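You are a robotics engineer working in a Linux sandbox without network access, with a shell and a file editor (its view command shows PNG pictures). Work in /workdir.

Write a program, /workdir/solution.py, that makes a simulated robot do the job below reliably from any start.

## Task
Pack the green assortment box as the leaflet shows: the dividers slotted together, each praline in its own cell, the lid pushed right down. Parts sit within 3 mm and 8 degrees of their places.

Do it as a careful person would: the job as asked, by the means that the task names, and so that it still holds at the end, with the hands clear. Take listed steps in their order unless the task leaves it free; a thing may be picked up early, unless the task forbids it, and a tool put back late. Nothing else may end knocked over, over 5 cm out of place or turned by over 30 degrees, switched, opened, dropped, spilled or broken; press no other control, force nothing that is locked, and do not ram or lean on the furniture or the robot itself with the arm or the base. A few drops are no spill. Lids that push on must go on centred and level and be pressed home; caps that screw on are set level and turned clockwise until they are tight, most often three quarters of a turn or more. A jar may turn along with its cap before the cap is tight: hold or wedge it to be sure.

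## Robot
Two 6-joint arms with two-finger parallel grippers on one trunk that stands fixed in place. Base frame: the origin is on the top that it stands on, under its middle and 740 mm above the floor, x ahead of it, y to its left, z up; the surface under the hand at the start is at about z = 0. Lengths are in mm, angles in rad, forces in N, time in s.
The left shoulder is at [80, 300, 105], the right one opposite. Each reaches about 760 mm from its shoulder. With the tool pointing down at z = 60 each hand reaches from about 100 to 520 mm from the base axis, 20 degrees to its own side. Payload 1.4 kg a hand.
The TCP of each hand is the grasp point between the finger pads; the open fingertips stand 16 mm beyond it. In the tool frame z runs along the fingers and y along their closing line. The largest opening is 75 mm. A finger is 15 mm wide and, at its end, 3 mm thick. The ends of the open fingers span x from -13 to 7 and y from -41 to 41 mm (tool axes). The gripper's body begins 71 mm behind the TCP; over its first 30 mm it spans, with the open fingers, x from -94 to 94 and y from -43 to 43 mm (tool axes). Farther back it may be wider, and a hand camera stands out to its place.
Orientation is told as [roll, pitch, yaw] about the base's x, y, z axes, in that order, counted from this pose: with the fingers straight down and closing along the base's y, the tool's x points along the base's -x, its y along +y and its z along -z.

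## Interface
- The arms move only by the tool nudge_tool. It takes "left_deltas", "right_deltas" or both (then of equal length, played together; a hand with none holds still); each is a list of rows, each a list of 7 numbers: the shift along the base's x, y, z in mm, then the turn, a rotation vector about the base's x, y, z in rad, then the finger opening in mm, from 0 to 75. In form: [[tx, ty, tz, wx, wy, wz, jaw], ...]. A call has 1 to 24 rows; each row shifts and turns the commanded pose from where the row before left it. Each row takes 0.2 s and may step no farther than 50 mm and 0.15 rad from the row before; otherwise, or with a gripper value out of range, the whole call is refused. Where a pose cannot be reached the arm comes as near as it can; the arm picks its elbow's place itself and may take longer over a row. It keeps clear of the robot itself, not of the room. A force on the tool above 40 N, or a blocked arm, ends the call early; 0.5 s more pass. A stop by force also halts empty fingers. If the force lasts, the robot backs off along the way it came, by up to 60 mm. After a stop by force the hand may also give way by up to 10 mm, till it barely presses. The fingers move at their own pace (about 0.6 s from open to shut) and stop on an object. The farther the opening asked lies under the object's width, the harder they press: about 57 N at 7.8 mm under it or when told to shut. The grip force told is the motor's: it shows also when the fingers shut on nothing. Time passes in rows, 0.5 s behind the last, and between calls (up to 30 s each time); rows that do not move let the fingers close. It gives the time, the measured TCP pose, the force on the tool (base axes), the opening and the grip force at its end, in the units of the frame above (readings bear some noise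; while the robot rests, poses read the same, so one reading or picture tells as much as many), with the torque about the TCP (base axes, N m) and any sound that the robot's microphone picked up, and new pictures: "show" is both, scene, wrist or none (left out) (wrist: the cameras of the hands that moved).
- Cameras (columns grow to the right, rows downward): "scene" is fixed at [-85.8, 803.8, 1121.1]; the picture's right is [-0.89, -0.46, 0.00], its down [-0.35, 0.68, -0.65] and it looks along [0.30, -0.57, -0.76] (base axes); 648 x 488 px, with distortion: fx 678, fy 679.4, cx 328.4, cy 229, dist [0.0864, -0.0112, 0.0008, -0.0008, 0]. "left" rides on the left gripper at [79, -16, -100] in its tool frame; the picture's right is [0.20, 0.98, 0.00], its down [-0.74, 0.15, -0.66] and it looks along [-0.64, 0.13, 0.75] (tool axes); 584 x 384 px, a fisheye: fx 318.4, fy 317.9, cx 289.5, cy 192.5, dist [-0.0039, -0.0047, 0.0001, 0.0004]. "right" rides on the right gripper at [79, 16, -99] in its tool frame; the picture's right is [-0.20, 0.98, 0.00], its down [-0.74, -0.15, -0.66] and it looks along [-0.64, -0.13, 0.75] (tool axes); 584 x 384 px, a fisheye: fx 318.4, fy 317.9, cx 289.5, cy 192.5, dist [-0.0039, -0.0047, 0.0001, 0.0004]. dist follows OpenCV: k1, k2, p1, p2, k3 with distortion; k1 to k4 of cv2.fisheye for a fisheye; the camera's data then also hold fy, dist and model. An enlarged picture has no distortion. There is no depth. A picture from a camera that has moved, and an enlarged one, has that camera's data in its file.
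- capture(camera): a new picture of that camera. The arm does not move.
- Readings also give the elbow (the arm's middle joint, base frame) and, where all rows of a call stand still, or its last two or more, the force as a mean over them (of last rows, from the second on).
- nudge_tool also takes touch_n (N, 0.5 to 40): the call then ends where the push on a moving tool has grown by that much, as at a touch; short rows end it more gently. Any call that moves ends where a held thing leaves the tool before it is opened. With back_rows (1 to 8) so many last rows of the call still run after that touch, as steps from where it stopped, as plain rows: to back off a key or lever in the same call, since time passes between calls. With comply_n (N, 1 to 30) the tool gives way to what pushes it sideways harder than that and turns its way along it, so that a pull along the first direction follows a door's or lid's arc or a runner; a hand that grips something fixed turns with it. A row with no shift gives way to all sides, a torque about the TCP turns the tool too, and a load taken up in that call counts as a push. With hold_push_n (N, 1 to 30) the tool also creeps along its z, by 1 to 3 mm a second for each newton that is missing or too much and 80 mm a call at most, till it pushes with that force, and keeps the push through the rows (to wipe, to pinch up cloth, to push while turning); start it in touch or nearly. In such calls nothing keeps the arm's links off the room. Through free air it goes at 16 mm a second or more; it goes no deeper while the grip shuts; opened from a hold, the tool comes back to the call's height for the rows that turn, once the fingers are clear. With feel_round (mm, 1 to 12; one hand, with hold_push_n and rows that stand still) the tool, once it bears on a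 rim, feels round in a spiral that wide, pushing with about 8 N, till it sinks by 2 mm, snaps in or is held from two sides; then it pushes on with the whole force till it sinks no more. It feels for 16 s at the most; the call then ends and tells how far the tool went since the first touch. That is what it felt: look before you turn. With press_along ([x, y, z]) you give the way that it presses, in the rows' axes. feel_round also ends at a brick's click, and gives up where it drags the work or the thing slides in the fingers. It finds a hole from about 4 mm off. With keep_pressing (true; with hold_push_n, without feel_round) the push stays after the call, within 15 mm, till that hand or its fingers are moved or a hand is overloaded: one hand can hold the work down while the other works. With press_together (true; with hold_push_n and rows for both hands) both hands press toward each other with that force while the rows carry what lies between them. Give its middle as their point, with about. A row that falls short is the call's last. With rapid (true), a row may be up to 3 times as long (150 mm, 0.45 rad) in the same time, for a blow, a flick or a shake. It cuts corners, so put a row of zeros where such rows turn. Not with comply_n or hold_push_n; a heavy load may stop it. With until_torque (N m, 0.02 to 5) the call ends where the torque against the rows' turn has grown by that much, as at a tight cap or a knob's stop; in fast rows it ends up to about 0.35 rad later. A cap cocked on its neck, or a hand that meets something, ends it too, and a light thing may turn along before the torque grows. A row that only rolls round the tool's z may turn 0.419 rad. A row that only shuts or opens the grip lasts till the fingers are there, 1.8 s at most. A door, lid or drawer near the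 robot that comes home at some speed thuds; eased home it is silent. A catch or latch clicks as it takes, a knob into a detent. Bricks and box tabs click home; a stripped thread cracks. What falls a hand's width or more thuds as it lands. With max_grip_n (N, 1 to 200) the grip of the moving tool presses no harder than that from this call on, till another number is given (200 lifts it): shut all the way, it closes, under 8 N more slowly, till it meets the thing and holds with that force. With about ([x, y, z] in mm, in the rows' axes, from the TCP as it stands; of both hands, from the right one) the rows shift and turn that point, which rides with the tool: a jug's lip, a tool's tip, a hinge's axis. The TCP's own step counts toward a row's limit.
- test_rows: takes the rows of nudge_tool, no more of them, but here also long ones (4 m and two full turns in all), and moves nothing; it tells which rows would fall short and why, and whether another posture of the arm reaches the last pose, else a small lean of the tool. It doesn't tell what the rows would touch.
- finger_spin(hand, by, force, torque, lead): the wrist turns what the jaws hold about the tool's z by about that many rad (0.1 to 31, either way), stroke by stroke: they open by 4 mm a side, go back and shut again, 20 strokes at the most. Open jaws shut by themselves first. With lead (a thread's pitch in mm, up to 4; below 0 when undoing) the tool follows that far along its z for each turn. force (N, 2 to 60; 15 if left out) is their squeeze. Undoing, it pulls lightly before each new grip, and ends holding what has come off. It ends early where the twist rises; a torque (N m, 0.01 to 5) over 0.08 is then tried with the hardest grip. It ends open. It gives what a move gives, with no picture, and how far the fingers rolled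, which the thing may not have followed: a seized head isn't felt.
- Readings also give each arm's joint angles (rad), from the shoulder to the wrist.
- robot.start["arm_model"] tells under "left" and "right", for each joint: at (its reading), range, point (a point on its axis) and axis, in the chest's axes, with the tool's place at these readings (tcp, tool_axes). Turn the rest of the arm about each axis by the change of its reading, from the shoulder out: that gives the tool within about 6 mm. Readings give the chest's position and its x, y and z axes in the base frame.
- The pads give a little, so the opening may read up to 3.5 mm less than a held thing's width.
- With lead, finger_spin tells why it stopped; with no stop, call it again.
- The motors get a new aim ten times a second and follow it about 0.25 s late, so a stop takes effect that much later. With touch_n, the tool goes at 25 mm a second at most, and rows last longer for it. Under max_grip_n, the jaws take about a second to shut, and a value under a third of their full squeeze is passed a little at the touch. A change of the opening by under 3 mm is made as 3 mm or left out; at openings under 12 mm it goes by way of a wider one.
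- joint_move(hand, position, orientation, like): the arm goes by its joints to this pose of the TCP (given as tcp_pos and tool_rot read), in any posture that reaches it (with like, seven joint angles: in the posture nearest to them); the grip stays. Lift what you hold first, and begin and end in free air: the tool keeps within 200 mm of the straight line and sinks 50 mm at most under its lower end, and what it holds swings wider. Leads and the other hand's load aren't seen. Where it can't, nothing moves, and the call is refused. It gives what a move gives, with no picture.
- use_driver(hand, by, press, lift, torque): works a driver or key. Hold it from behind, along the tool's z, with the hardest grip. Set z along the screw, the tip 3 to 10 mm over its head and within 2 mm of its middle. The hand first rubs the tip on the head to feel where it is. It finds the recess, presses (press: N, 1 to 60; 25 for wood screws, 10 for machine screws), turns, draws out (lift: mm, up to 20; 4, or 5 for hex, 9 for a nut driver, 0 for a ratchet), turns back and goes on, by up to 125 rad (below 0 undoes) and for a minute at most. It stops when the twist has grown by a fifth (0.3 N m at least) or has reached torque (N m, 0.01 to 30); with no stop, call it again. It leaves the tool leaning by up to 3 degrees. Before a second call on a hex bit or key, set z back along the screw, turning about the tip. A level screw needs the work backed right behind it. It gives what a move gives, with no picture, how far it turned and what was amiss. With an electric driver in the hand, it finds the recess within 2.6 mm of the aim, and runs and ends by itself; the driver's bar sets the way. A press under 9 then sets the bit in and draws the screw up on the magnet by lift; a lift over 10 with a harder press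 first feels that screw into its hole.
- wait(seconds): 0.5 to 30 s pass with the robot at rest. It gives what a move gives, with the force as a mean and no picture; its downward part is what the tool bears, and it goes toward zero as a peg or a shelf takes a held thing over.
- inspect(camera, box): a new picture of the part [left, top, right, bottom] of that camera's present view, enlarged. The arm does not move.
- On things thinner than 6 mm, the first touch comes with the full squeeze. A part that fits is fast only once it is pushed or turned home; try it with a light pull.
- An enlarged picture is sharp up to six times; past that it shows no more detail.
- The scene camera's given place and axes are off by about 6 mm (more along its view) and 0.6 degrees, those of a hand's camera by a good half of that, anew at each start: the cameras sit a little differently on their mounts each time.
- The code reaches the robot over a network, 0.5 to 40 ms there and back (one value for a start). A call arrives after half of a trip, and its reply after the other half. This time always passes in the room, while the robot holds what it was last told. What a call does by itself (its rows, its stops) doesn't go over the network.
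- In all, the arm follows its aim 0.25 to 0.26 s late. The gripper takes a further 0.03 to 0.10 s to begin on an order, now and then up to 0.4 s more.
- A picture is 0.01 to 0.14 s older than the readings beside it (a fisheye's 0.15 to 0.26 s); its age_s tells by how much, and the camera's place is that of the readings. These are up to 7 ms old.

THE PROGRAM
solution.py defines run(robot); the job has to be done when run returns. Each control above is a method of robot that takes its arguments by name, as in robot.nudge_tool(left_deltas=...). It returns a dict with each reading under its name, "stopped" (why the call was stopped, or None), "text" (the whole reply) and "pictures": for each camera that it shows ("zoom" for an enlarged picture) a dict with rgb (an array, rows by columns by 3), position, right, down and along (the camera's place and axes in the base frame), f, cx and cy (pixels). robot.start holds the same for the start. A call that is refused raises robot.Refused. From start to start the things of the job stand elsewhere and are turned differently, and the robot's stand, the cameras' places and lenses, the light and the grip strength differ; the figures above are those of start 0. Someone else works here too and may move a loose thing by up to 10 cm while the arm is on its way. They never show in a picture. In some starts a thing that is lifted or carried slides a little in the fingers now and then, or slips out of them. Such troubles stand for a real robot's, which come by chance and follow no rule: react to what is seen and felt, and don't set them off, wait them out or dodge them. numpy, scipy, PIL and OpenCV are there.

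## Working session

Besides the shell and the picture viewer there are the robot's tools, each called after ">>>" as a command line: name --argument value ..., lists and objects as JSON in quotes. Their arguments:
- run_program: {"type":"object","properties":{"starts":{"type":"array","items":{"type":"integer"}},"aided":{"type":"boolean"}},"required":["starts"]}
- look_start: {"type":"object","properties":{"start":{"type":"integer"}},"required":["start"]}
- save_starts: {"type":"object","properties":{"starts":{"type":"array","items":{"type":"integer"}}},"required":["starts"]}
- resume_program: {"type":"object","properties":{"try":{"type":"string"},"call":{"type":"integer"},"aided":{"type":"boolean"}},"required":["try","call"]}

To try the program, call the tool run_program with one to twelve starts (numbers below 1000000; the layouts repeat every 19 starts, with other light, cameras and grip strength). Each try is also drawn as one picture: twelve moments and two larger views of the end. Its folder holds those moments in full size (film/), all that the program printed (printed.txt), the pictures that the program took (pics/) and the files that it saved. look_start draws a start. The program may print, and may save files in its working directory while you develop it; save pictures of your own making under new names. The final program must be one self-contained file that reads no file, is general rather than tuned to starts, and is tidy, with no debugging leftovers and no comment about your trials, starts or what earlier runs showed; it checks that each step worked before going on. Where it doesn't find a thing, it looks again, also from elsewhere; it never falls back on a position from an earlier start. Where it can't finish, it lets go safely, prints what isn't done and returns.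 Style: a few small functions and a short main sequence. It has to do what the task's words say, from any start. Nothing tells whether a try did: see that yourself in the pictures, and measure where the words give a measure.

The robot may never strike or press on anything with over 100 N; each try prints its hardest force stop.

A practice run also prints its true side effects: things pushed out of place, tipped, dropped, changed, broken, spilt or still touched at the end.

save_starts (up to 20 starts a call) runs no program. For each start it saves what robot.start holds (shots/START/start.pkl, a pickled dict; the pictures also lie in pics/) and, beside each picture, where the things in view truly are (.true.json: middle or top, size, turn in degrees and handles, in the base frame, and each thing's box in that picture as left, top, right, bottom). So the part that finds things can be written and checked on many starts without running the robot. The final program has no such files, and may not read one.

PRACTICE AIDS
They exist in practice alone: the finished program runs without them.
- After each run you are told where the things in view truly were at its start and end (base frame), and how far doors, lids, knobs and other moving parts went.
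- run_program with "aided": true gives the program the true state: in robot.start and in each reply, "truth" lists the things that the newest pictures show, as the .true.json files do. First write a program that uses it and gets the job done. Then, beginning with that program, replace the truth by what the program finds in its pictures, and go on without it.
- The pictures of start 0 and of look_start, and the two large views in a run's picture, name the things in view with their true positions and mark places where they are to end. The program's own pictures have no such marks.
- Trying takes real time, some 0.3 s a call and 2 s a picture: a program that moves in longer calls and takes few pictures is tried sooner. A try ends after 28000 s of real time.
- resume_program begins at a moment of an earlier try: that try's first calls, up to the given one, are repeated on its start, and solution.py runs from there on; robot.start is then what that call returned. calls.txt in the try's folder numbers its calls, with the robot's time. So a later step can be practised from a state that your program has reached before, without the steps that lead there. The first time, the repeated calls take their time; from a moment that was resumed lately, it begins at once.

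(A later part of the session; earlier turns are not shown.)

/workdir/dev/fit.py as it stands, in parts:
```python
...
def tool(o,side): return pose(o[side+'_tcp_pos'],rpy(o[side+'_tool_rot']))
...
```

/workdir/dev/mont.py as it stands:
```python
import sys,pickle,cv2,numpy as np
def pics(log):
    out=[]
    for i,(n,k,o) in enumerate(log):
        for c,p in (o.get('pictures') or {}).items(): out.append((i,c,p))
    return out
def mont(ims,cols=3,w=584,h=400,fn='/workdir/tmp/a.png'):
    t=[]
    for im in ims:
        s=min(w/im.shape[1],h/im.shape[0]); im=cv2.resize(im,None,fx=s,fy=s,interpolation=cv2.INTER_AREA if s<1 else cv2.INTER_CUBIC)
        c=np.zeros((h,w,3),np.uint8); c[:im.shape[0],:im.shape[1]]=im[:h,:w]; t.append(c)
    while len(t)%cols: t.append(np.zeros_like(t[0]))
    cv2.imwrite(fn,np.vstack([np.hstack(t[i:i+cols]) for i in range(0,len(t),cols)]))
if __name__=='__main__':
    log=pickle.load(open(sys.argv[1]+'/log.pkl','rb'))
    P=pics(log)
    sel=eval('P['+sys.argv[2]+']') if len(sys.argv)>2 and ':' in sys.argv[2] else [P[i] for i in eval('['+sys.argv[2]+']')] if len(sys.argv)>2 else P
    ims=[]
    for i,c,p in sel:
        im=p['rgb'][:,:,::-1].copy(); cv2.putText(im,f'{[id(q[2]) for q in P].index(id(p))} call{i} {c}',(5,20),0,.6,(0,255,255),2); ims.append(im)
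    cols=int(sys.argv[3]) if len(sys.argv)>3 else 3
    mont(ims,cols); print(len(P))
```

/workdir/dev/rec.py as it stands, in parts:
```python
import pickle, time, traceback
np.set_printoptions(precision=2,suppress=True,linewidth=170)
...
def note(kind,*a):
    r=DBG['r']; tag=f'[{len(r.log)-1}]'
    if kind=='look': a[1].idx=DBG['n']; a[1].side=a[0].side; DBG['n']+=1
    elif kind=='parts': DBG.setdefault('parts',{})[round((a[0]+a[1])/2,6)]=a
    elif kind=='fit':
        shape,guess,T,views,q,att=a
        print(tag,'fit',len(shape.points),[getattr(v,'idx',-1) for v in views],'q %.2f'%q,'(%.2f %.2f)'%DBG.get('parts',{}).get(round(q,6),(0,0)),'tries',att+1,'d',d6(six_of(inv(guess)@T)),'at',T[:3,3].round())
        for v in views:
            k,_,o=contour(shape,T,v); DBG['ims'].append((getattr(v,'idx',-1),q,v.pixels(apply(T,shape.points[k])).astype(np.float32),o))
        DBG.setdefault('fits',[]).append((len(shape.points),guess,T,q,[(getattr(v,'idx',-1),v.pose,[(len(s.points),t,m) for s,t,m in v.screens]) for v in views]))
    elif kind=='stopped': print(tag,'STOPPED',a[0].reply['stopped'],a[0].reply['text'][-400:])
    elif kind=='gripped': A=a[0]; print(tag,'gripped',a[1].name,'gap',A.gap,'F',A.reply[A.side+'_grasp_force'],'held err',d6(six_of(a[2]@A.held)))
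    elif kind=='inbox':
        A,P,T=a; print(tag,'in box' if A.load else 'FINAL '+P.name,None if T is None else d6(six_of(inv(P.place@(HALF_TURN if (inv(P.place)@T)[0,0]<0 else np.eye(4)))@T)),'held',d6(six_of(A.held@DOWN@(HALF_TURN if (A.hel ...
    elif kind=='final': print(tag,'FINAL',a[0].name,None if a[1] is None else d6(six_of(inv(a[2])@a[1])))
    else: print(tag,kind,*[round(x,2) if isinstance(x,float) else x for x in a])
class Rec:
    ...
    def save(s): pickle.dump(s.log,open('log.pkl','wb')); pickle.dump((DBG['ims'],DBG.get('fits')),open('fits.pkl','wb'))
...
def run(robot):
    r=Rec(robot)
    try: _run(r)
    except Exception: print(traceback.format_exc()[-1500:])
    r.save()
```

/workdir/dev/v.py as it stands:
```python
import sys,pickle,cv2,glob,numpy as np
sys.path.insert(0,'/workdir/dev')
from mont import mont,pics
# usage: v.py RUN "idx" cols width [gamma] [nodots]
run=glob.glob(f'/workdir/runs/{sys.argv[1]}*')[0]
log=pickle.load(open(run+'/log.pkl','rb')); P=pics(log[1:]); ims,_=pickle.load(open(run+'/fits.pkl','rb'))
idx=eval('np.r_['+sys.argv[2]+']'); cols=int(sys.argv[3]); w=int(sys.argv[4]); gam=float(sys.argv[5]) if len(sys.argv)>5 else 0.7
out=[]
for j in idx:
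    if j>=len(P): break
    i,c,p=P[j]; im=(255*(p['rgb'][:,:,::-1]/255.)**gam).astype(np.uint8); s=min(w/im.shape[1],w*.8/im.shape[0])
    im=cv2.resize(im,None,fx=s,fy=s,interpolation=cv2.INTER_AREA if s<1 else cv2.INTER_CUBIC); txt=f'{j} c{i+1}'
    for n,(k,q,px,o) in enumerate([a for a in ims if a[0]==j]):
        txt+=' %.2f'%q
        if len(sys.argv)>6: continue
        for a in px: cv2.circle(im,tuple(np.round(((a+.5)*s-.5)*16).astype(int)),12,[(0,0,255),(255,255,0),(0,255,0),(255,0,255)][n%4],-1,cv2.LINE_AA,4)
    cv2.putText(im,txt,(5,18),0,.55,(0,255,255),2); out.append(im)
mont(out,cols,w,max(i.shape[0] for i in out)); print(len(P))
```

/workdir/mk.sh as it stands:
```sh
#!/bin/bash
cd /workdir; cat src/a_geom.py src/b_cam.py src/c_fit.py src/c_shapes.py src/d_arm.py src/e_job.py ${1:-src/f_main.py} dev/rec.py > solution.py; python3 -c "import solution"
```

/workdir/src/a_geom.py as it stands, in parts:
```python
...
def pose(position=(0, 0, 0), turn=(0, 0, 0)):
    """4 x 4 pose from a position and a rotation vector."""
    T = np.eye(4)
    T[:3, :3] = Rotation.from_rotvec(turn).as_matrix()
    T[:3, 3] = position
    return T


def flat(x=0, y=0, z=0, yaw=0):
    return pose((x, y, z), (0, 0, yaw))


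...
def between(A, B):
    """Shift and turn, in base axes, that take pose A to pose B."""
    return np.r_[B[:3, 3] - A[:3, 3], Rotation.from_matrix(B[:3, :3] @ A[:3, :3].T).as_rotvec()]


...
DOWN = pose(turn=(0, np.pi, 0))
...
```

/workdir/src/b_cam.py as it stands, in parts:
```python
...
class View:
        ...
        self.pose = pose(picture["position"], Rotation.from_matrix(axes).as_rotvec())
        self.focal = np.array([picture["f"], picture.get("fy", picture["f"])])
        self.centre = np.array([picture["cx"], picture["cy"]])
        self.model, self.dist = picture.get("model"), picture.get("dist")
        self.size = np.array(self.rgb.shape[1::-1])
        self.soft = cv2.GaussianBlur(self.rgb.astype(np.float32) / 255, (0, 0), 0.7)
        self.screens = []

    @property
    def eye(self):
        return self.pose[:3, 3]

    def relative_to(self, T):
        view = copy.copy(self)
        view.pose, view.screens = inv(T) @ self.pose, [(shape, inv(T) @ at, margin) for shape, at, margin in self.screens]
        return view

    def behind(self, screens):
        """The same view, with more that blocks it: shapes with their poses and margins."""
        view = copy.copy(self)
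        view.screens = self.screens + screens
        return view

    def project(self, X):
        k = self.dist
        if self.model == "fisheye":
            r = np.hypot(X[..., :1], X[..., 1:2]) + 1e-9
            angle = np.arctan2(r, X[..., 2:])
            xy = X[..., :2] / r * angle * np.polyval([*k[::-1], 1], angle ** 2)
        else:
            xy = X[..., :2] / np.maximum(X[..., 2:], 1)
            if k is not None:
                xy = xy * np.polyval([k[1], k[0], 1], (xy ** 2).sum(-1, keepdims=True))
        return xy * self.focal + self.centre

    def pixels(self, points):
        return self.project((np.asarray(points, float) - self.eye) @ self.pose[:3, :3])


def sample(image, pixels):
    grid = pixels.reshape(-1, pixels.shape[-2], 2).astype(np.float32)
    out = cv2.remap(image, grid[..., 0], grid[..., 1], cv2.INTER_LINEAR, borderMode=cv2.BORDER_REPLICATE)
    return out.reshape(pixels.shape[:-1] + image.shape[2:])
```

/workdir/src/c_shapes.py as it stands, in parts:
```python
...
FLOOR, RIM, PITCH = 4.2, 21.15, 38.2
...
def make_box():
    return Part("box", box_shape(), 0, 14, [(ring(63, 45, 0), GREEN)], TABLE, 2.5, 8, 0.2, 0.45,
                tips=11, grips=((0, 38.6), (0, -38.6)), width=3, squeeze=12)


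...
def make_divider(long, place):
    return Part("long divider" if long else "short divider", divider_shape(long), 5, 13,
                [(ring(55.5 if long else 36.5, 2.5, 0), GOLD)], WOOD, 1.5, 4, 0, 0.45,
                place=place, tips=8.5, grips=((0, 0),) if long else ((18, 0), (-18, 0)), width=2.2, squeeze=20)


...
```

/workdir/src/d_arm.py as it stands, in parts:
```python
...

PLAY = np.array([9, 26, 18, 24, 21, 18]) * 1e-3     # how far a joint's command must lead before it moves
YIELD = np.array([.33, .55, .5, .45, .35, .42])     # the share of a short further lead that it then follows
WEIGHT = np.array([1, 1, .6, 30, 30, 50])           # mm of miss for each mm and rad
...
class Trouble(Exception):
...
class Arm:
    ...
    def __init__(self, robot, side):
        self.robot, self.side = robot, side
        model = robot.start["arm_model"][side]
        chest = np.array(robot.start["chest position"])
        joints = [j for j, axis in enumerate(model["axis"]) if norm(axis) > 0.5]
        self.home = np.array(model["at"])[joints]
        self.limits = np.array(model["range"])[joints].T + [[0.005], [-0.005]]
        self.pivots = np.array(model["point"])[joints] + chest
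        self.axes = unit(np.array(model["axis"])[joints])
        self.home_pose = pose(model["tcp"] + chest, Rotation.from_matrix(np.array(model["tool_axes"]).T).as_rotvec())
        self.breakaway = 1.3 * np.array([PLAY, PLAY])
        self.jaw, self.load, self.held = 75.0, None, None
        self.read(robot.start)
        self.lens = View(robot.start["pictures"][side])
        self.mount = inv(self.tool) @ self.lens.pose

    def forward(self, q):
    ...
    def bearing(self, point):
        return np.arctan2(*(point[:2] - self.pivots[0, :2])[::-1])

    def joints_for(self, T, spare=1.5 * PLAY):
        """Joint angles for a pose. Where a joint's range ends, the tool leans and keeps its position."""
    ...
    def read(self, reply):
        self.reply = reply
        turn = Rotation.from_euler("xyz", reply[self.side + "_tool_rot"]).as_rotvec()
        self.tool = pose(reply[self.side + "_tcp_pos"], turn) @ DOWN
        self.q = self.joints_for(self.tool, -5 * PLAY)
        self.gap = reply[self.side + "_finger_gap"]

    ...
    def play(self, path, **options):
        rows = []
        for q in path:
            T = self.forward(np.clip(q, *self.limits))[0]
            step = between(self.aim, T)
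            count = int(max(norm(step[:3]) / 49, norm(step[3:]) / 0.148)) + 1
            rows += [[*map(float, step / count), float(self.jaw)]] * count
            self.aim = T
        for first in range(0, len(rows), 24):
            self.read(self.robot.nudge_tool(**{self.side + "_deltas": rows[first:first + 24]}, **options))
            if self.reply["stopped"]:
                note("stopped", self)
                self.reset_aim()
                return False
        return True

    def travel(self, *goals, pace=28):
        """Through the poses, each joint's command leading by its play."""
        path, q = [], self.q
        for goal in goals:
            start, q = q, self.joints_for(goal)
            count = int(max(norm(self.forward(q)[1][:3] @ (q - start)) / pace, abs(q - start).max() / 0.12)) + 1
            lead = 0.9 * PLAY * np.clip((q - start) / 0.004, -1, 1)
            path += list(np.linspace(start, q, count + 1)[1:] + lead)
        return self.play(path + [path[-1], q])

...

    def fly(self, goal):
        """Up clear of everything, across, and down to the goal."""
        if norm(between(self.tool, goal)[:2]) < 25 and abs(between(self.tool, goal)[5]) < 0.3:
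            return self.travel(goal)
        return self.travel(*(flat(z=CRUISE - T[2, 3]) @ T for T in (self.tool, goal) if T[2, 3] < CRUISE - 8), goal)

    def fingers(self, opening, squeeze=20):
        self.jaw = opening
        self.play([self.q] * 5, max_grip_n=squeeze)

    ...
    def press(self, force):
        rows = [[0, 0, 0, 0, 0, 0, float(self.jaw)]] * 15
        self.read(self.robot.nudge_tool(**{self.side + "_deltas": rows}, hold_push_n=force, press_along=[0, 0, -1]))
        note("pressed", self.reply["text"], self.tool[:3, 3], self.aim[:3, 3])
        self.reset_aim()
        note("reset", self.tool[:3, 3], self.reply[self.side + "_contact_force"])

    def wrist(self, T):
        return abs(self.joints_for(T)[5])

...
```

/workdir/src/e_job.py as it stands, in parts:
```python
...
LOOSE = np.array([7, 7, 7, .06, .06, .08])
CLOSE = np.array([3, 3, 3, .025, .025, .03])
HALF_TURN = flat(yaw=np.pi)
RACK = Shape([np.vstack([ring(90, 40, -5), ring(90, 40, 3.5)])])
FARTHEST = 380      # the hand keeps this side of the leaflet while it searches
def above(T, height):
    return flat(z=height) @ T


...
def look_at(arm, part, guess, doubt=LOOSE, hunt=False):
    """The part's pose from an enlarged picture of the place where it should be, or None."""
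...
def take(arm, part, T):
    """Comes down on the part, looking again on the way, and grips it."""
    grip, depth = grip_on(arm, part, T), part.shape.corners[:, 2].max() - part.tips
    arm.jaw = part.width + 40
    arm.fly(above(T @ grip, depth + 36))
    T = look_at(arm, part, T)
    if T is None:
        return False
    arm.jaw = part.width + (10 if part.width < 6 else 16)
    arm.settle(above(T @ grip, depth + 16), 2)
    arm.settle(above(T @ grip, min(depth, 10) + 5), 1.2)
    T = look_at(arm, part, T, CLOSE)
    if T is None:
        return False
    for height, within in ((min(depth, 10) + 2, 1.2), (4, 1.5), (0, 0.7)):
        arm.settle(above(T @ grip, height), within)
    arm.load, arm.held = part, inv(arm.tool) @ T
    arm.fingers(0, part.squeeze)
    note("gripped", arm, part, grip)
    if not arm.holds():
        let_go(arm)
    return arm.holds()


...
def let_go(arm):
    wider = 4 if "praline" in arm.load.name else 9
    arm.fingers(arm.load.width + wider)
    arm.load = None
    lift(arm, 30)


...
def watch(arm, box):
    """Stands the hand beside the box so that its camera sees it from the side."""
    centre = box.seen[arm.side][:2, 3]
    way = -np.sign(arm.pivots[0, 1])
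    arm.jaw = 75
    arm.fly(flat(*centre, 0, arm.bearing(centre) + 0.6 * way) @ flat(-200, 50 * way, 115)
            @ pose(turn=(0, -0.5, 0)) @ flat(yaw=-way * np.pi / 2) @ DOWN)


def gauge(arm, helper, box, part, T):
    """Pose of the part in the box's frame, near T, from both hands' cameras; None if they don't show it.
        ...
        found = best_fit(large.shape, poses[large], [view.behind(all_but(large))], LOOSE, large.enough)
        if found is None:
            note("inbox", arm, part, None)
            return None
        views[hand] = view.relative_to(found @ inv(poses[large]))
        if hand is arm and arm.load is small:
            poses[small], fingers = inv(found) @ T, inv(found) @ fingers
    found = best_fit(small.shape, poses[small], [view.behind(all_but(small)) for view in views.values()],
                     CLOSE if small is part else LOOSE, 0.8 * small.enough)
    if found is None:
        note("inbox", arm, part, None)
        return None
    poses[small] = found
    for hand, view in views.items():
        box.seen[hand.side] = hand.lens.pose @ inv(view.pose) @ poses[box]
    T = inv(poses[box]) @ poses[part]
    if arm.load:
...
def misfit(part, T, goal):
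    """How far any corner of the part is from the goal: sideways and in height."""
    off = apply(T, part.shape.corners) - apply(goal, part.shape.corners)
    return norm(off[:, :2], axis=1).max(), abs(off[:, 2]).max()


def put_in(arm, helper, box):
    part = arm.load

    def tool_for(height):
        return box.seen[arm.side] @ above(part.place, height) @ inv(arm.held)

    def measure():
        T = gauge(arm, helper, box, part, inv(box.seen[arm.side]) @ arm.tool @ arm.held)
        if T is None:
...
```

```bash
cd /workdir && python3 - <<'E'
p='/workdir/src/d_arm.py'; s=open(p).read()
s=s.replace("self.breakaway = 1.3 * np.array([PLAY, PLAY])","self.breakaway = 1.4 * PLAY + [-LEAN, LEAN]")
s=s.replace('''PLAY = np.array([9, 26, 18, 24, 21, 18]) * 1e-3     # how far a joint's command must lead before it moves
''','''PLAY = np.array([10, 28, 20, 23, 19, 15]) * 1e-3    # how far a joint's command must lead before it moves
LEAN = np.array([0, -2, -7, 1, 0, 0]) * 1e-3        # where the middle of that play lies, under the arm's weight
''')
a=s.index("    def travel("); b=s.index("    def fly(")
s=s[:a]+'''    @property
    def slack(self):
        """The offset of the joints' commands at which they rest most safely."""
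        return (self.breakaway[1] - self.breakaway[0]) / 2

    def travel(self, *goals, pace=28):
        """Through the poses, each joint's command leading by its play."""
        path, q = [], self.q
        for goal in goals:
            start, q = q, self.joints_for(goal)
            count = int(max(norm(self.forward(q)[1][:3] @ (q - start)) / pace, abs(q - start).max() / 0.12)) + 1
            lead = LEAN / 2 + 0.85 * PLAY * np.clip((q - start) / 0.004, -1, 1)
            path += list(np.linspace(start, q, count + 1)[1:] + lead)
        return self.play(path + [path[-1], q + LEAN])

    def settle(self, goal, within, taps=8):
        """Taps the joints toward a near pose, learning how hard a tap each one needs."""
        if norm(between(self.tool, goal) * WEIGHT) > 7:
            self.travel(goal, pace=10)
        target = self.joints_for(goal)
        for _ in range(taps):
            start, jacobian = self.q, self.forward(self.q)[1] * WEIGHT[:, None]
            wish = (target - start) * (abs(target - start) * norm(jacobian, axis=0) > 0.4 * within)
            if norm(jacobian @ (target - start)) < within or not wish.any():
                break
            which = (wish > 0).astype(int), np.arange(6)
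            tap = np.sign(wish) * (self.breakaway[which] + np.minimum(0.8 * abs(wish) / YIELD, 2 * PLAY))
            rest = self.slack + np.clip(wish, -PLAY, PLAY) / 2
            if not self.play([start + np.where(wish, tap, rest), start + rest]):
                break
            short = (0.8 * wish - (self.q - start)) * np.sign(wish) / YIELD
            self.breakaway[which] = np.clip(self.breakaway[which] + np.clip(0.35 * short, -0.15 * PLAY, 0.15 * PLAY),
                                            0.6 * PLAY, 2.3 * PLAY)

'''+s[b:]
s=s.replace('''            if self.reply["stopped"]:
''','''            if self.reply["stopped"] or "out of reach" in self.reply["text"]:
''')
s=s.replace("self.play([self.q] * 5, max_grip_n=squeeze)","self.play([self.q + self.slack] * 6, max_grip_n=squeeze)")
open(p,'w').write(s)

p='/workdir/src/c_shapes.py'; s=open(p).read()
s=s.replace("TABLE, 2.5, 8, 0.2, 0.45,","TABLE, 2.5, 8, 0.2, 0.55,").replace("WOOD, 1.5, 4, 0, 0.45,","WOOD, 1.5, 4, 0, 0.52,")
open(p,'w').write(s)

p='/workdir/src/e_job.py'; s=open(p).read()
s=s.replace('''CLOSE = np.array([3, 3, 3, .025, .025, .03])
''','''CLOSE = np.array([3, 3, 3, .025, .025, .03])
PINCHED = np.array([4, 3, 4, .025, .09, .03])
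''')
s=s.replace("CLOSE if small is part else LOOSE, 0.8 * small.enough)","PINCHED if small is part else LOOSE, 0.9 * small.enough)")
s=s.replace('''    arm.fly(flat(*centre, 0, arm.bearing(centre) + 0.6 * way) @ flat(-200, 50 * way, 115)
            @ pose(turn=(0, -0.5, 0)) @ flat(yaw=-way * np.pi / 2) @ DOWN)
''','''    arm.fly(flat(*centre, 0, 2 * way) @ flat(-200, 50 * way, 115)
            @ pose(turn=(0, -0.5, 0)) @ flat(yaw=-way * np.pi / 2) @ DOWN)
    return look_at(arm, box, box.seen[arm.side], 2 * LOOSE) is not None
''')
s=s.replace("arm.jaw = part.width + (10 if part.width < 6 else 16)","arm.jaw = part.width + 11")
s=s.replace("(4, 1.5), (0, 0.7))","(4, 1.5), (0, 0.8))")
a=s.index("def put_in(")
s=s[:a]+'''def tool_for(arm, box, height):
    """The tool's pose that holds its load so high over its place."""
    return box.seen[arm.side] @ above(arm.load.place, height) @ inv(arm.held)


def lower_in(arm, helper, box):
    """Lines the load up over its place and lowers it in stages, starting anew where it catches."""
    part, stage = arm.load, 0
    stages = (19.5, 14, 6, 1)
    within, lag = (1.5, 3) if "praline" in part.name else (0.8, 2.2)
    for _ in range(30):
        T = gauge(arm, helper, box, part, inv(box.seen[arm.side]) @ arm.tool @ arm.held)
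        if T is None:
            return False
        side, up = misfit(part, T, above(part.place, stages[stage]))
        note("stage", stage, side, up)
        if up > lag or side > (within if stage == 0 else 2.2):
            stage = 0
        elif stage == len(stages) - 1 or part.name == "lid" and stage == 1:
            return True
        else:
            stage += 1
        now = T[2, 3] - FLOOR
        if stage == 0:
            if now > 26 or now < 18:
                arm.settle(tool_for(arm, box, 25 if now > 26 else 21), 1.5)
            arm.settle(tool_for(arm, box, stages[0]), 0.7 * within)
        else:
            for height in np.linspace(now, stages[stage], 3 + (stage == 1))[1:]:
                arm.settle(tool_for(arm, box, height), within if stage == 1 else 1.2, 4)
    return False


def put_in(arm, helper, box):
    part = arm.load
    if arm.wrist(tool_for(arm, box, 0)) > np.pi / 2:
        if part.symmetric:
            part.place = part.place @ HALF_TURN
        else:
            box.seen = {side: B @ HALF_TURN for side, B in box.seen.items()}
    arm.fly(tool_for(arm, box, 42))
    if not lower_in(arm, helper, box):
        raise Trouble("lower")
    if part.name == "lid":
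        for height in (11, 8, 5, 2):
            arm.settle(tool_for(arm, box, height), 1.2, 3)
            note("down", height, between(tool_for(arm, box, height), arm.tool)[:3])
        gauge(arm, helper, box, part, inv(box.seen[arm.side]) @ arm.tool @ arm.held)
        arm.press(28)
        gauge(arm, helper, box, part, inv(box.seen[arm.side]) @ arm.tool @ arm.held)
    elif "divider" in part.name:
        arm.travel(tool_for(arm, box, -3), pace=3)
    let_go(arm)
    arm.jaw = 75
    arm.travel(above(arm.tool, 25))
    gauge(arm, helper, box, part, part.place)
'''
open(p,'w').write(s)
p='/workdir/dev/rec.py'; s=open(p).read()
s=s.replace("    elif kind=='final':","    elif kind=='colour': print(tag,'colour',a[0],[(k,float(v)) for k,v in sorted(a[1].items(),key=lambda x:x[1])[:2]])\n    elif kind=='final':")
s=s.replace("    except Exception: print(traceback.format_exc()[-1500:])\n    r.save()","    except Exception: print(traceback.format_exc()[-700:])\n    r.save(); sys.stdout=out; open('full.txt','w').write(buf.getvalue()); print('\\n'.join(l[:140] for l in buf.getvalue().split('\\n') if any(w in l for w in ('STOPPED','TEXT','Trouble','Error','not done','one:')))[-600:])")
s=s.replace("    r=Rec(robot)\n","    r=Rec(robot); out=sys.stdout; buf=sys.stdout=io.StringIO()\n").replace("import pickle, time, traceback","import pickle, time, traceback, sys, io")
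s=s.replace("a[0].reply['text'][-400:])","[l[:150] for l in a[0].reply['text'].split('\\n') if 'reach' in l],a[0].tool[:3,3],'gap',a[0].gap)")
open(p,'w').write(s)
E
./mk.sh
```

```text
(no output)
```

>>> run_program --starts '[3,5]' --aided true

```text
start 3: the program ran to its end; ended at 862 s after 898 calls; force stops 0; side effects: wj violet is still touched; picture: runs/017_start3/film.png
truly, at the start (base frame, mm): assortment box middle [278.0, -2.0, 11.0], turned -70.0 degrees; long divider middle [283.0, 239.0, 14.0], turned -73.0 degrees; short divider middle [206.0, 217.0, 14.0], turned -73.0 degrees; short divider middle [245.0, 228.0, 14.0], turned -73.0 degrees; dark praline middle [333.0, -239.0, 16.0], turned -68.0 degrees; white praline middle [273.0, -173.0, 16.0], turned -136.0 degrees; raspberry praline middle [327.0, -299.0, 16.0], turned -51.0 degrees; pistachio praline middle [261.0, -293.0, 16.0], turned -102.0 degrees; orange praline middle [339.0, -180.0, 16.0], turned -85.0 degrees; violet praline middle [268.0, -233.0, 16.0], turned -119.0 degrees; assortment box lid middle [342.0, 257.0, 35.0], turned -73.0 degrees; praline tray middle [300.0, -236.0, 4.0], turned -96.0 degrees; divider rack middle [278.0, 238.0, 5.0], turned -73.0 degrees; leaflet middle [524.0, -21.0, 133.0], turned -90.0 degrees; roof rack middle [141.0, -270.0, -182.0], turned -90.0 degrees
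truly, at the end (base frame, mm): assortment box middle [278.0, -2.0, 11.0], turned -70.0 degrees; long divider middle [279.0, -3.0, 13.0], turned -70.0 degrees; short divider middle [272.0, 15.0, 13.0], turned 20.0 degrees; short divider middle [285.0, -20.0, 13.0], turned 20.0 degrees; dark praline middle [273.0, -45.0, 16.0], turned 111.0 degrees; white praline middle [262.0, -9.0, 16.0], turned -32.0 degrees; raspberry praline middle [248.0, 28.0, 16.0], turned 109.0 degrees; pistachio praline middle [310.0, -33.0, 16.0], turned -70.0 degrees; orange praline middle [296.0, 4.0, 16.0], turned -75.0 degrees; violet praline middle [284.0, 40.0, 23.0], turned -71.0 degrees; assortment box lid middle [342.0, 257.0, 35.0], turned -74.0 degrees; divider rack middle [279.0, 238.0, 5.0], turned -74.0 degrees; leaflet middle [524.0, -21.0, 133.0], turned -90.0 degrees; praline tray middle [300.0, -236.0, 4.0], turned -96.0 degrees; large cake tier middle [141.0, 0.0, -316.0], turned -90.0 degrees; roof rack middle [141.0, -270.0, -182.0], turned -90.0 degrees
 hand out of reach, approached as far as the arm can: row 1 (row 1: the arm would meet the other arm; short by 4.0 mm and 0.
[876] STOPPED None ['right hand out of reach, approached as far as the arm can: row 1 (row 1: the arm would meet the other arm; short by 4.0
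[880] TEXT right hand out of reach, approached as far as the arm can: row 1 (row 1: the arm would meet the other arm; short by 4.0 mm and 0.
[880] STOPPED None ['right hand out of reach, approached as far as the arm can: row 1 (row 1: the arm would meet the other arm; short by 4.0
    raise Trouble("lower")
<run_path>.Trouble: lower

start 5: the program ran to its end; ended at 367 s after 331 calls; force stops 0; side effects: wj raspberry is still touched; picture: runs/017_start5/film.png
truly, at the start (base frame, mm): assortment box middle [296.0, 121.0, 11.0], turned -51.0 degrees; long divider middle [290.0, 355.0, 14.0], turned -99.0 degrees; short divider middle [211.0, 368.0, 14.0], turned -99.0 degrees; short divider middle [250.0, 362.0, 14.0], turned -99.0 degrees; dark praline middle [339.0, -145.0, 16.0], turned -62.0 degrees; white praline middle [273.0, -85.0, 16.0], turned -130.0 degrees; raspberry praline middle [339.0, -205.0, 16.0], turned -45.0 degrees; pistachio praline middle [273.0, -205.0, 16.0], turned -96.0 degrees; orange praline middle [339.0, -85.0, 16.0], turned -79.0 degrees; violet praline middle [273.0, -145.0, 16.0], turned -113.0 degrees; assortment box lid middle [396.0, 395.0, 33.0], turned -3.0 degrees; divider rack middle [285.0, 356.0, 5.0], turned -99.0 degrees; praline tray middle [306.0, -145.0, 4.0], turned -90.0 degrees; leaflet middle [531.0, 11.0, 133.0], turned -96.0 degrees
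truly, at the end (base frame, mm): assortment box middle [210.0, 52.0, 11.0], turned -50.0 degrees; long divider middle [210.0, 52.0, 13.0], turned 130.0 degrees; short divider middle [198.0, 68.0, 13.0], turned 39.0 degrees; short divider middle [222.0, 38.0, 13.0], turned 39.0 degrees; dark praline middle [339.0, -145.0, 16.0], turned -62.0 degrees; white praline middle [273.0, -85.0, 16.0], turned -130.0 degrees; raspberry praline middle [249.0, 35.0, 16.0], turned -53.0 degrees; pistachio praline middle [273.0, -205.0, 16.0], turned -96.0 degrees; orange praline middle [339.0, -85.0, 16.0], turned -79.0 degrees; violet praline middle [273.0, -145.0, 16.0], turned -113.0 degrees; assortment box lid middle [397.0, 395.0, 33.0], turned -3.0 degrees; divider rack middle [285.0, 356.0, 5.0], turned -99.0 degrees; praline tray middle [306.0, -145.0, 4.0], turned -90.0 degrees; leaflet middle [531.0, 11.0, 133.0], turned -96.0 degrees
    raise Trouble("lower")
<run_path>.Trouble: lower
```

```bash
cd /workdir && cat > dev/s.sh <<'E'
#!/bin/bash
# condensed log
grep -v -E "\] (fit|colour|stage|TEXT)" /workdir/runs/$1*/full.txt | sed -E 's/ +/ /g; s/ F \[.*gap/ gap/; s/\[ /[/g; s/ \]/]/g; s/-?0\. /0 /g' | cut -c1-${2:-130}
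E
chmod +x dev/s.sh; dev/s.sh 017_start3 | sed -n '1,200p' | awk '/STEP violet/{f=1} f&&n++>14{exit} {print}'; echo; tail -22 runs/017_start5/full.txt | cut -c1-170
```

```text
[34] STEP long divider
[56] gripped long divider gap 1.5 F 17.5 held err [0.2 0.7 0.1 0 0.1 -0.2]
[61] in box [5.5 -2.3 48.3 -0.4 0.8 -0.7] held [0.5 0 25.4 0.2 -0.5 0.] gap 1.4
[75] in box [-3.2 1.4 21.3 0 0.9 -0.3] held [0.5 0 25.4 0.4 -0.8 0.1] gap 1.4
[85] in box [-0.4 -0.5 18.8 0.1 0 -0.1] held [0.5 0 25.4 0.4 -0.8 0.1] gap 1.4
[95] in box [-0.7 -0.1 14. -0.1 0.3 -0.1] held [0.5 0 25.4 0.3 -0.8 0.1] gap 1.4
[101] in box [0 -0.1 7. 0 0.3 -0.2] held [0.5 0 25.3 0.4 -0.9 0.2] gap 1.4
[107] in box [0.8 0.5 0.6 0.2 -0.6 0.1] held [0.8 -0.1 25.2 0.4 -0.4 0.1] gap 1.4
[114] FINAL long divider [0.6 0.4 0 0.1 -0.1 0.] held [0.8 -0.1 25.2 0.4 -0.4 0.1] gap 74.8
[114] STEP short divider
[140] gripped short divider gap 1.5 F 23.9 held err [1.4 1.2 -0.9 0.3 -0.2 0.2]
[145] in box [0.2 -6.2 49.7 -0.1 -0.2 -0.3] held [-16.4 0.2 22.4 0.4 0 -0.3] gap 1.5
[154] in box [2. 0.5 20 0.2 0.4 -0.3] held [-16.2 -0.1 21.9 0.6 -0.4 -0.] gap 1.5
[159] in box [0.2 -0.1 19.4 0 0.1 0.1] held [-16.3 0 21.9 0.5 -0.3 -0.1] gap 1.5
[169] in box [-0.6 -0.7 13.6 -0.1 0 0.2] held [-16.3 0 21.9 0.4 -0.4 -0.] gap 1.5
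[179] in box [-0.1 -1.1 6.2 -0.3 0 0.3] held [-16.3 0 22. 0.3 -0.4 -0.1] gap 1.5
[183] in box [0.5 -1. 1.5 -0.2 -0.1 0.4] held [-16.4 0 22. 0.3 -0.3 -0.2] gap 1.5
[190] FINAL short divider [0.7 -1. -0.1 0.2 -0.2 0.2] held [-16.4 0 22. 0.3 -0.3 -0.2] gap 75.0
[190] STEP short divider
[214] gripped short divider gap 1.5 F 24.1 held err [0.6 0.4 -0.8 0.2 -0.1 0.2]
[219] in box [1.5 -4.3 44.1 -0.5 -0.7 -0.1] held [-16.3 0.4 23.7 0.3 0.3 -0.5] gap 1.5
[230] in box [1.9 0.1 18.9 0.1 -0.2 -0.1] held [-16. 0 23.6 0.6 0.5 -0.2] gap 1.5
[239] in box [-0.5 -0.3 19.4 -0.1 -0.1 0.2] held [-16. 0 23.6 0.6 0.6 -0.1] gap 1.5
[248] in box [0.6 -0.3 14.1 0 0 0.] held [-16.1 0.1 23.7 0.6 0.6 -0.3] gap 1.5
[255] in box [0.5 0 5.6 0.5 0.6 -0.9] held [-15.6 -0.7 23. 1. 0.1 0.5] gap 1.5
[261] in box [0.9 0.6 0.8 -0.7 -0.1 0.5] held [-15.8 -0.3 23.2 0.3 -0.1 0.5] gap 1.5
[268] FINAL short divider [0.5 0.2 0 -0.2 0 0.7] held [-15.8 -0.3 23.2 0.3 -0.1 0.5] gap 75.0
[268] STEP raspberry praline
[295] gripped raspberry praline gap 22.6 F 3.3 held err [0.5 0 0.4 0.3 -0.2 0.]
[301] in box [3.9 15.2 43.7 -0.8 -0.4 -1.6] held [-0.9 -0.1 32.5 0.1 0.2 0.2] gap 22.6
[312] in box [1. 0.4 17.5 0.6 0.8 0.8] held [-1. 0.1 32.9 -0.7 0.9 -0.4] gap 22.6
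[317] in box [-0.6 0.2 19.6 0.2 0.1 0.1] held [-1. 0.1 32.8 -0.7 0.8 -0.6] gap 22.6
[324] in box [-0.2 -0.1 14.8 0.1 -0.1 0.1] held [-1. 0.1 32.8 -0.7 0.9 -0.6] gap 22.6
[334] in box [-1.8 2.2 4.6 0.7 -0.6 0.2] held [-1.5 0.1 32.9 -0.9 0.1 -0.7] gap 22.6
[338] in box [0.2 0.7 19.6 -0.3 0.9 0.1] held [-1. 0.1 32.9 -0.8 1. -0.6] gap 22.6
[343] in box [0 -0.3 15.3 -0.5 -0.3 -0.3] held [-1. 0.1 32.8 -0.6 0.8 -0.7] gap 22.6
[350] in box [1.4 -0.7 8. -0.2 -0.4 0.] held [-1.2 0.1 32.8 -0.7 0.6 -0.9] gap 22.6
[357] in box [0.6 -0.8 1. 0.3 -1. -0.3] held [-1.6 0.1 32.8 -0.9 -0.1 -0.7] gap 22.6
[363] FINAL raspberry praline [0.1 -0.9 0.4 0 1. -1.2] held [-1.6 0.1 32.8 -0.9 -0.1 -0.7] gap 75.0
[363] STEP white praline
[419] gripped white praline gap 25.3 F 3.9 held err [-0.7 0.3 -0.3 -0.1 0 0.]
[425] in box [-2.4 -1.7 42.2 1.6 -0.1 0.8] held [-0.6 0.1 33.4 -1.1 -0.9 -1.] gap 25.3
[433] in box [-0.4 1.3 18.9 0.1 0.7 0.6] held [-0.2 0.3 33.2 -0.9 0.1 -1.5] gap 25.3
[439] in box [0.3 -1.4 14.6 0 -0.9 -0.3] held [-0.6 0.2 33.3 -1. -0.7 -1.2] gap 25.3
[447] in box [-0.8 -0.7 5.6 -0.8 0.3 -0.2] held [-0.6 0.1 33.3 -0.4 -0.3 -0.8] gap 25.3
[454] in box [-1.6 -0.8 1.7 0 1.1 -0.5] held [0.1 0.4 33.2 -0.5 0.9 -0.4] gap 25.3
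[460] FINAL white praline [-0.7 -2.1 0.3 -0.4 0.8 -1.3] held [0.1 0.4 33.2 -0.5 0.9 -0.4] gap 74.6
[460] STEP dark praline
[480] gripped dark praline gap 22.3 F 5.3 held err [0 0.4 -0.4 0.1 0 -0.1]
[486] in box [4.9 -0.6 42.3 -0.9 0.3 0.2] held [-0.6 0.5 31.9 -0.2 -0.8 -1.1] gap 22.3
[495] in box [-1.6 0.7 19.4 0.5 0.6 0.] held [-0.8 -0.5 32.1 0.4 -1. -0.8] gap 22.3
[499] in box [-0.2 -0.5 20.5 0.2 0.1 -0.2] held [-0.8 -0.5 32. 0.5 -1. -0.5] gap 22.3
[504] in box [-0.5 -0.3 15.4 0.4 0.2 -0.3] held [-0.9 -0.5 32.1 0.8 -1.1 -0.5] gap 22.3
[510] in box [-0.1 0 5.4 0.3 0.1 -0.9] held [-1.1 -0.6 32.2 1.2 -1.4 0.] gap 22.3
[515] in box [0.2 0.4 0.1 0.3 -0.4 -0.1] held [-1. -0.7 32.1 1.5 -1.1 0.1] gap 22.3
[521] FINAL dark praline [0.5 0 0.2 0.5 0.4 1.3] held [-1. -0.7 32.1 1.5 -1.1 0.1] gap 74.8
[521] STEP pistachio praline
[545] gripped pistachio praline gap 24.0 F 6.2 held err [0 -0.1 -0.4 0 0 -0.1]
[550] in box [-3.8 2. 45.4 0.6 -1.6 -0.5] held [0.5 0 29.5 0.2 -1.7 0.4] gap 24.0
[557] in box [-0.4 1.1 20 -0.3 3.8 0.1] held [2.4 0.1 29.7 0.2 2.4 0.5] gap 24.0
[565] in box [1.1 -0.5 19.1 0.3 -4.3 -0.4] held [0.5 0 29.4 0.2 -1.8 0.6] gap 24.0
[571] in box [0.9 1.1 14.2 0 0.5 0.1] held [0.2 0 30.4 0.1 -1.2 0.6] gap 24.0
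[579] in box [0 0.6 6.7 0 -0.2 -0.3] held [0.2 0 30.3 0 -1.3 0.6] gap 24.0
[583] in box [-0.8 0.1 2.3 0 0.9 0.3] held [0.5 0.1 30.5 -0.1 -0.4 -0.] gap 24.0
[589] FINAL pistachio praline [-1.7 -0.1 -0.6 1.1 1.3 0.8] held [0.5 0.1 30.5 -0.1 -0.4 -0.] gap 75.0
[589] STEP orange praline
[614] gripped orange praline gap 24.1 F 5.1 held err [-0.3 -0.1 0.4 0 -0.1 0.1]
[619] in box [-2.9 1.3 52.2 0.2 -1.2 1.] held [-0.9 0.5 31.1 -0.8 -0.7 -0.7] gap 24.1
[628] in box [1.4 0.4 19.7 0.2 -0.2 0.7] held [-0.9 0.4 31.1 -1.1 -0.9 -1.2] gap 24.1
[631] in box [0.1 -0.1 19.7 0.2 -0.2 0.7] held [-0.9 0.4 31.1 -1.1 -0.9 -1.8] gap 24.1
[636] in box [-0.7 1.1 15.6 0 0.1 0.5] held [-0.9 0.4 31.1 -1. -0.9 -2.1] gap 24.1
[644] in box [0.5 0.4 5. 0 0.1 0.4] held [-1. 0.3 31.1 -0.9 -0.9 -2.7] gap 24.1
[652] in box [-1.7 1.1 0 -0.9 0.8 -1.3] held [-1. 0.2 31.6 0.2 -0.3 -1.3] gap 24.1
[657] in box [0.8 0.7 20.4 1.1 -0.4 1.3] held [-0.9 0.4 31.1 -0.8 -0.9 -2.6] gap 24.1
[664] in box [-1.2 -0.1 12.4 0.2 0.1 0.7] held [-0.9 0.3 31.1 -0.8 -0.8 -3.4] gap 24.1
[670] in box [-0.9 0.5 5.3 -0.1 0.3 0.6] held [-0.8 0.4 31. -0.5 -0.7 -4.2] gap 24.1
[675] in box [0.2 0.8 1.9 0 -0.2 0.3] held [-1.1 0.3 31.2 -0.4 -1. -4.6] gap 24.1
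[681] FINAL orange praline [-0.3 0.2 0 -0.2 -0.1 -4.] held [-1.1 0.3 31.2 -0.4 -1. -4.6] gap 75.0
[681] STEP violet praline
[725] gripped violet praline gap 21.1 F 6.4 held err [-0.4 0.2 -1. 0.1 0.1 -0.]
[730] in box [-2.4 4.7 46.7 -0.5 0.3 -0.9] held [-0.9 0.4 33.8 0 0.8 0.1] gap 21.1
[732] STOPPED None ['right hand out of reach, approached as far as the arm can: row 1 (row 1: the arm would meet the other arm; sh
[735] STOPPED None ['right hand out of reach, approached as far as the arm can: row 1 (row 1: the arm would meet the other arm; sh
[738] in box [1.3 0 23.4 0 -1.4 -0.1] held [-1. 0.4 33.4 0 -0.4 0.4] gap 21.1
[742] STOPPED None ['right hand out of reach, approached as far as the arm can: row 1 (row 1: the arm would meet the other arm; sh
[745] in box [1.7 0 23.9 0.5 -1.3 -0.1] held [-1. 0.4 33.5 -1. -0.7 0.2] gap 21.1
[746] STOPPED None ['right hand out of reach, approached as far as the arm can: row 1 (row 1: the arm would meet the other arm; sh
[749] in box [0.9 -0.1 22.5 0.2 -0.5 0.3] held [-1. 0.4 33.5 -1.3 -0.6 0.2] gap 21.1
[753] STOPPED None ['right hand out of reach, approached as far as the arm can: row 1 (row 1: the arm would meet the other arm; sh
[756] in box [1.8 -0.2 19.4 -1.2 -0.1 0.5] held [-1.1 -0.2 33.6 0 -0.6 -0.1] gap 21.1
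[757] STOPPED None ['right hand out of reach, approached as far as the arm can: row 1 (row 1: the arm would meet the other arm; sh
[760] in box [-2.7 0.8 19. 0.1 0.4 -0.2] held [-1. 0.4 33.6 -0.1 -0.4 -0.2] gap 21.1
[763] in box [-0.9 0.3 18.7 1. 0 -0.] held [-1. 0.4 33.5 -1. -0.4 -0.4] gap 21.1

[320] in box [-0.7  1.2 15.4  0.  -0.2  0.1] held [-0.1 -0.2 33.7  0.3  0.5 -2.6] F [0.0, -1.0, -0.4] gap 22.0
[320] stage 1 1.41 1.46
[323] fit 692 [79] q 0.84 (0.71 0.97) tries 2 d [ 0.3 -0.1 -0.2 -0.1  0.   0. ] at [ 0. -0. -0.]
[324] fit 692 [80] q 0.80 (0.67 0.92) tries 2 d [-0.1 -0.  -0.   0.   0.  -0. ] at [-0. -0. -0.]
[324] fit 276 [79, 80] q 0.62 (0.60 0.63) tries 2 d [ 0.2 -0.1 -0.3 -0.1 -0.  -0.4] at [38. 20. 10.]
[324] in box [-0.6  0.6  6.1  0.1 -0.1 -0.3] held [-0.3 -0.3 34.   0.4  0.4 -2.2] F [-1.3, -3.7, -1.5] gap 22.0
[324] stage 2 0.94 0.1
[330] fit 692 [81] q 0.85 (0.72 0.97) tries 2 d [-0.4 -0.2  0.3 -0.  -0.1  0.1] at [-0. -0.  0.]
[331] fit 692 [82] q 0.81 (0.70 0.92) tries 2 d [-0.1 -0.1 -0.2 -0.   0.   0. ] at [-0. -0. -0.]
[331] fit 276 [81, 82] q 0.49 (0.55 0.43) tries 10 d [ 0.2  0.4  0.1  0.6 -0.8 -0.9] at [38. 19.  5.]
[331] in box None held [-0.3 -0.3 34.   0.4  0.4 -2.2] F [-0.3, -1.1, -1.7] gap 22.0
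Traceback (most recent call last):
  File "solution.py", line 927, in run
    try: _run(r)
         ~~~~^^^
  File "solution.py", line 887, in run
    put_in(arm, helper, box)
    ~~~~~~^^^^^^^^^^^^^^^^^^
  File "solution.py", line 837, in put_in
    raise Trouble("lower")
<run_path>.Trouble: lower
```

```bash
cd /workdir && awk '/STEP white/{f=1} /STEP dark/{exit} f' runs/017_start3/full.txt | grep -v "fit 692" | cut -c1-150 | head -30; awk '/STEP orange/{f=1} /STEP violet/{exit} f' runs/017_start3/full.txt | grep  "fit" | grep -v 692| cut -c1-130 | tail -4
```

```text
[363] STEP white praline
[367] fit 388 [101] q 0.33 (0.30 0.36) tries 10 d [ 2.4 -5.  -2.5  0.2 -0.3  0.4] at [ 345. -324.    1.]
[369] fit 388 [102] q 0.60 (0.68 0.53) tries 3 d [ 0.6 -1.6 -5.6 -0.5  1.  -0. ] at [ 259. -293.   -2.]
[369] colour [-0.23 -0.14 -0.71] [('pistachio', 0.09), ('white', 0.5)]
[370] fit 388 [103] q 0.29 (0.27 0.31) tries 10 d [ 1.2 -5.5 -4.9  1.5 -1.7 -4.2] at [ 340. -323.   -1.]
[374] fit 388 [105] q 0.48 (0.40 0.56) tries 10 d [-9.6  1.7  2.1  0.1  5.1  8.5] at [ 263. -336.    6.]
[376] fit 388 [106] q 0.28 (0.27 0.29) tries 10 d [ 0.7 -5.2 -5.7  1.4  0.6 -2.9] at [ 347. -326.   -2.]
[378] fit 388 [107] q 0.29 (0.29 0.28) tries 10 d [-5.9  0.1 -2.8 -1.5 -0.5  2. ] at [ 365. -153.    1.]
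[382] fit 388 [109] q 0.31 (0.29 0.33) tries 10 d [ 2.4 -4.  -4.9  2.3 -0.7 -3.3] at [ 346. -327.   -1.]
[384] fit 388 [110] q 0.55 (0.63 0.47) tries 10 d [ 2.7 -2.  -6.5 -1.1 -0.5  0. ] at [ 261. -290.   -3.]
[386] fit 388 [111] q 0.32 (0.35 0.29) tries 10 d [-8.6 -1.8  1.6 -1.   1.2 -1.6] at [ 242. -138.    6.]
[389] fit 388 [113] q 0.31 (0.33 0.30) tries 10 d [ 6.  -6.2  5.2  1.  -1.6 -1.5] at [ 210. -308.    9.]
[391] fit 388 [114] q 0.34 (0.31 0.36) tries 10 d [ 4.  -5.4 -2.4 -2.7  0.6 -1.9] at [ 343. -324.    2.]
[393] fit 388 [115] q 0.42 (0.46 0.38) tries 10 d [-1.   2.8  1.9 -1.1  4.6 -5. ] at [ 329. -242.    6.]
[397] fit 388 [117] q 0.29 (0.27 0.31) tries 10 d [ 2.3 -5.9 -4.6  1.3  0.8  0.3] at [ 349. -325.   -1.]
[398] fit 388 [118] q 0.28 (0.32 0.24) tries 10 d [-7.9  7.  -5.7  0.9  0.8  2.6] at [ 294. -338.   -2.]
[400] fit 388 [119] q 0.79 (0.72 0.86) tries 6 d [ -2.5  -0.6   1.6   0.5   0.5 -10.4] at [ 274. -176.    6.]
[400] colour [0.11 0.12 0.09] [('white', 0.03), ('pistachio', 0.51)]
[402] fit 388 [120] q 0.84 (0.77 0.90) tries 2 d [-2.2  2.2 -0.5  0.3  1.1 -2.7] at [ 271. -175.    5.]
[402] colour [0.04 0.05 0.03] [('white', 0.05), ('pistachio', 0.5)]
[411] fit 388 [121] q 0.84 (0.81 0.86) tries 2 d [ 0.3 -0.3 -0.3 -1.3  0.3 -0.5] at [ 272. -175.    5.]
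[411] colour [-0.27 -0.34 -0.45] [('white', 0.29), ('pistachio', 0.38)]
[419] gripped white praline gap 25.3 F 3.9 held err [-0.7  0.3 -0.3 -0.1  0.   0. ]
[425] fit 388 [122, 123] q 0.64 (0.57 0.72) tries 2 d [ 1.3 -0.2 -1.5  1.2 -0.9  1. ] at [-2. 17. 46.]
[425] in box [-2.4 -1.7 42.2  1.6 -0.1  0.8] held [-0.6  0.1 33.4 -1.1 -0.9 -1. ] F [-2.3, -3.7, -1.9] gap 25.3
[425] stage 0 3.56 23.06
[433] fit 388 [124, 125] q 0.68 (0.61 0.76) tries 2 d [-0.4  0.2  0.1 -0.2  0.9  0.4] at [-0. 20. 23.]
[433] in box [-0.4  1.3 18.9  0.1  0.7  0.6] held [-0.2  0.3 33.2 -0.9  0.1 -1.5] F [-0.2, 1.6, -0.3] gap 25.3
[433] stage 0 1.45 0.73
[439] fit 388 [126, 127] q 0.68 (0.58 0.78) tries 2 d [ 0.4 -0.1 -0.1  0.1 -0.8 -0.3] at [ 0. 18. 19.]
[664] fit 300 [189, 190] q 0.67 (0.66 0.68) tries 2 d [ 0.  -0.   0.   0.   0.   0.8] at [ -1. -19.  17.]
[670] fit 300 [191, 192] q 0.64 (0.62 0.67) tries 2 d [-0.   0.   0.  -0.3  0.1  0.8] at [ -1. -19.   9.]
[675] fit 300 [193, 194] q 0.58 (0.62 0.55) tries 2 d [ 0.3 -0.1 -0.2 -0.1 -0.3  0.4] at [  0. -18.   6.]
[681] fit 300 [195, 196] q 0.86 (0.84 0.88) tries 2 d [-0.3  0.2  0.  -0.2 -0.1 -4. ] at [ -0. -19.   4.]
```

```bash
cd /workdir && python3 dev/v.py 017_start3 "100,104,119,120,121,122,123,195" 4 480 0.8; cp tmp/a.png tmp/b.png;  python3 dev/v.py 017_start5 "81,82" 2 640 0.7
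```

```text
271
83
```

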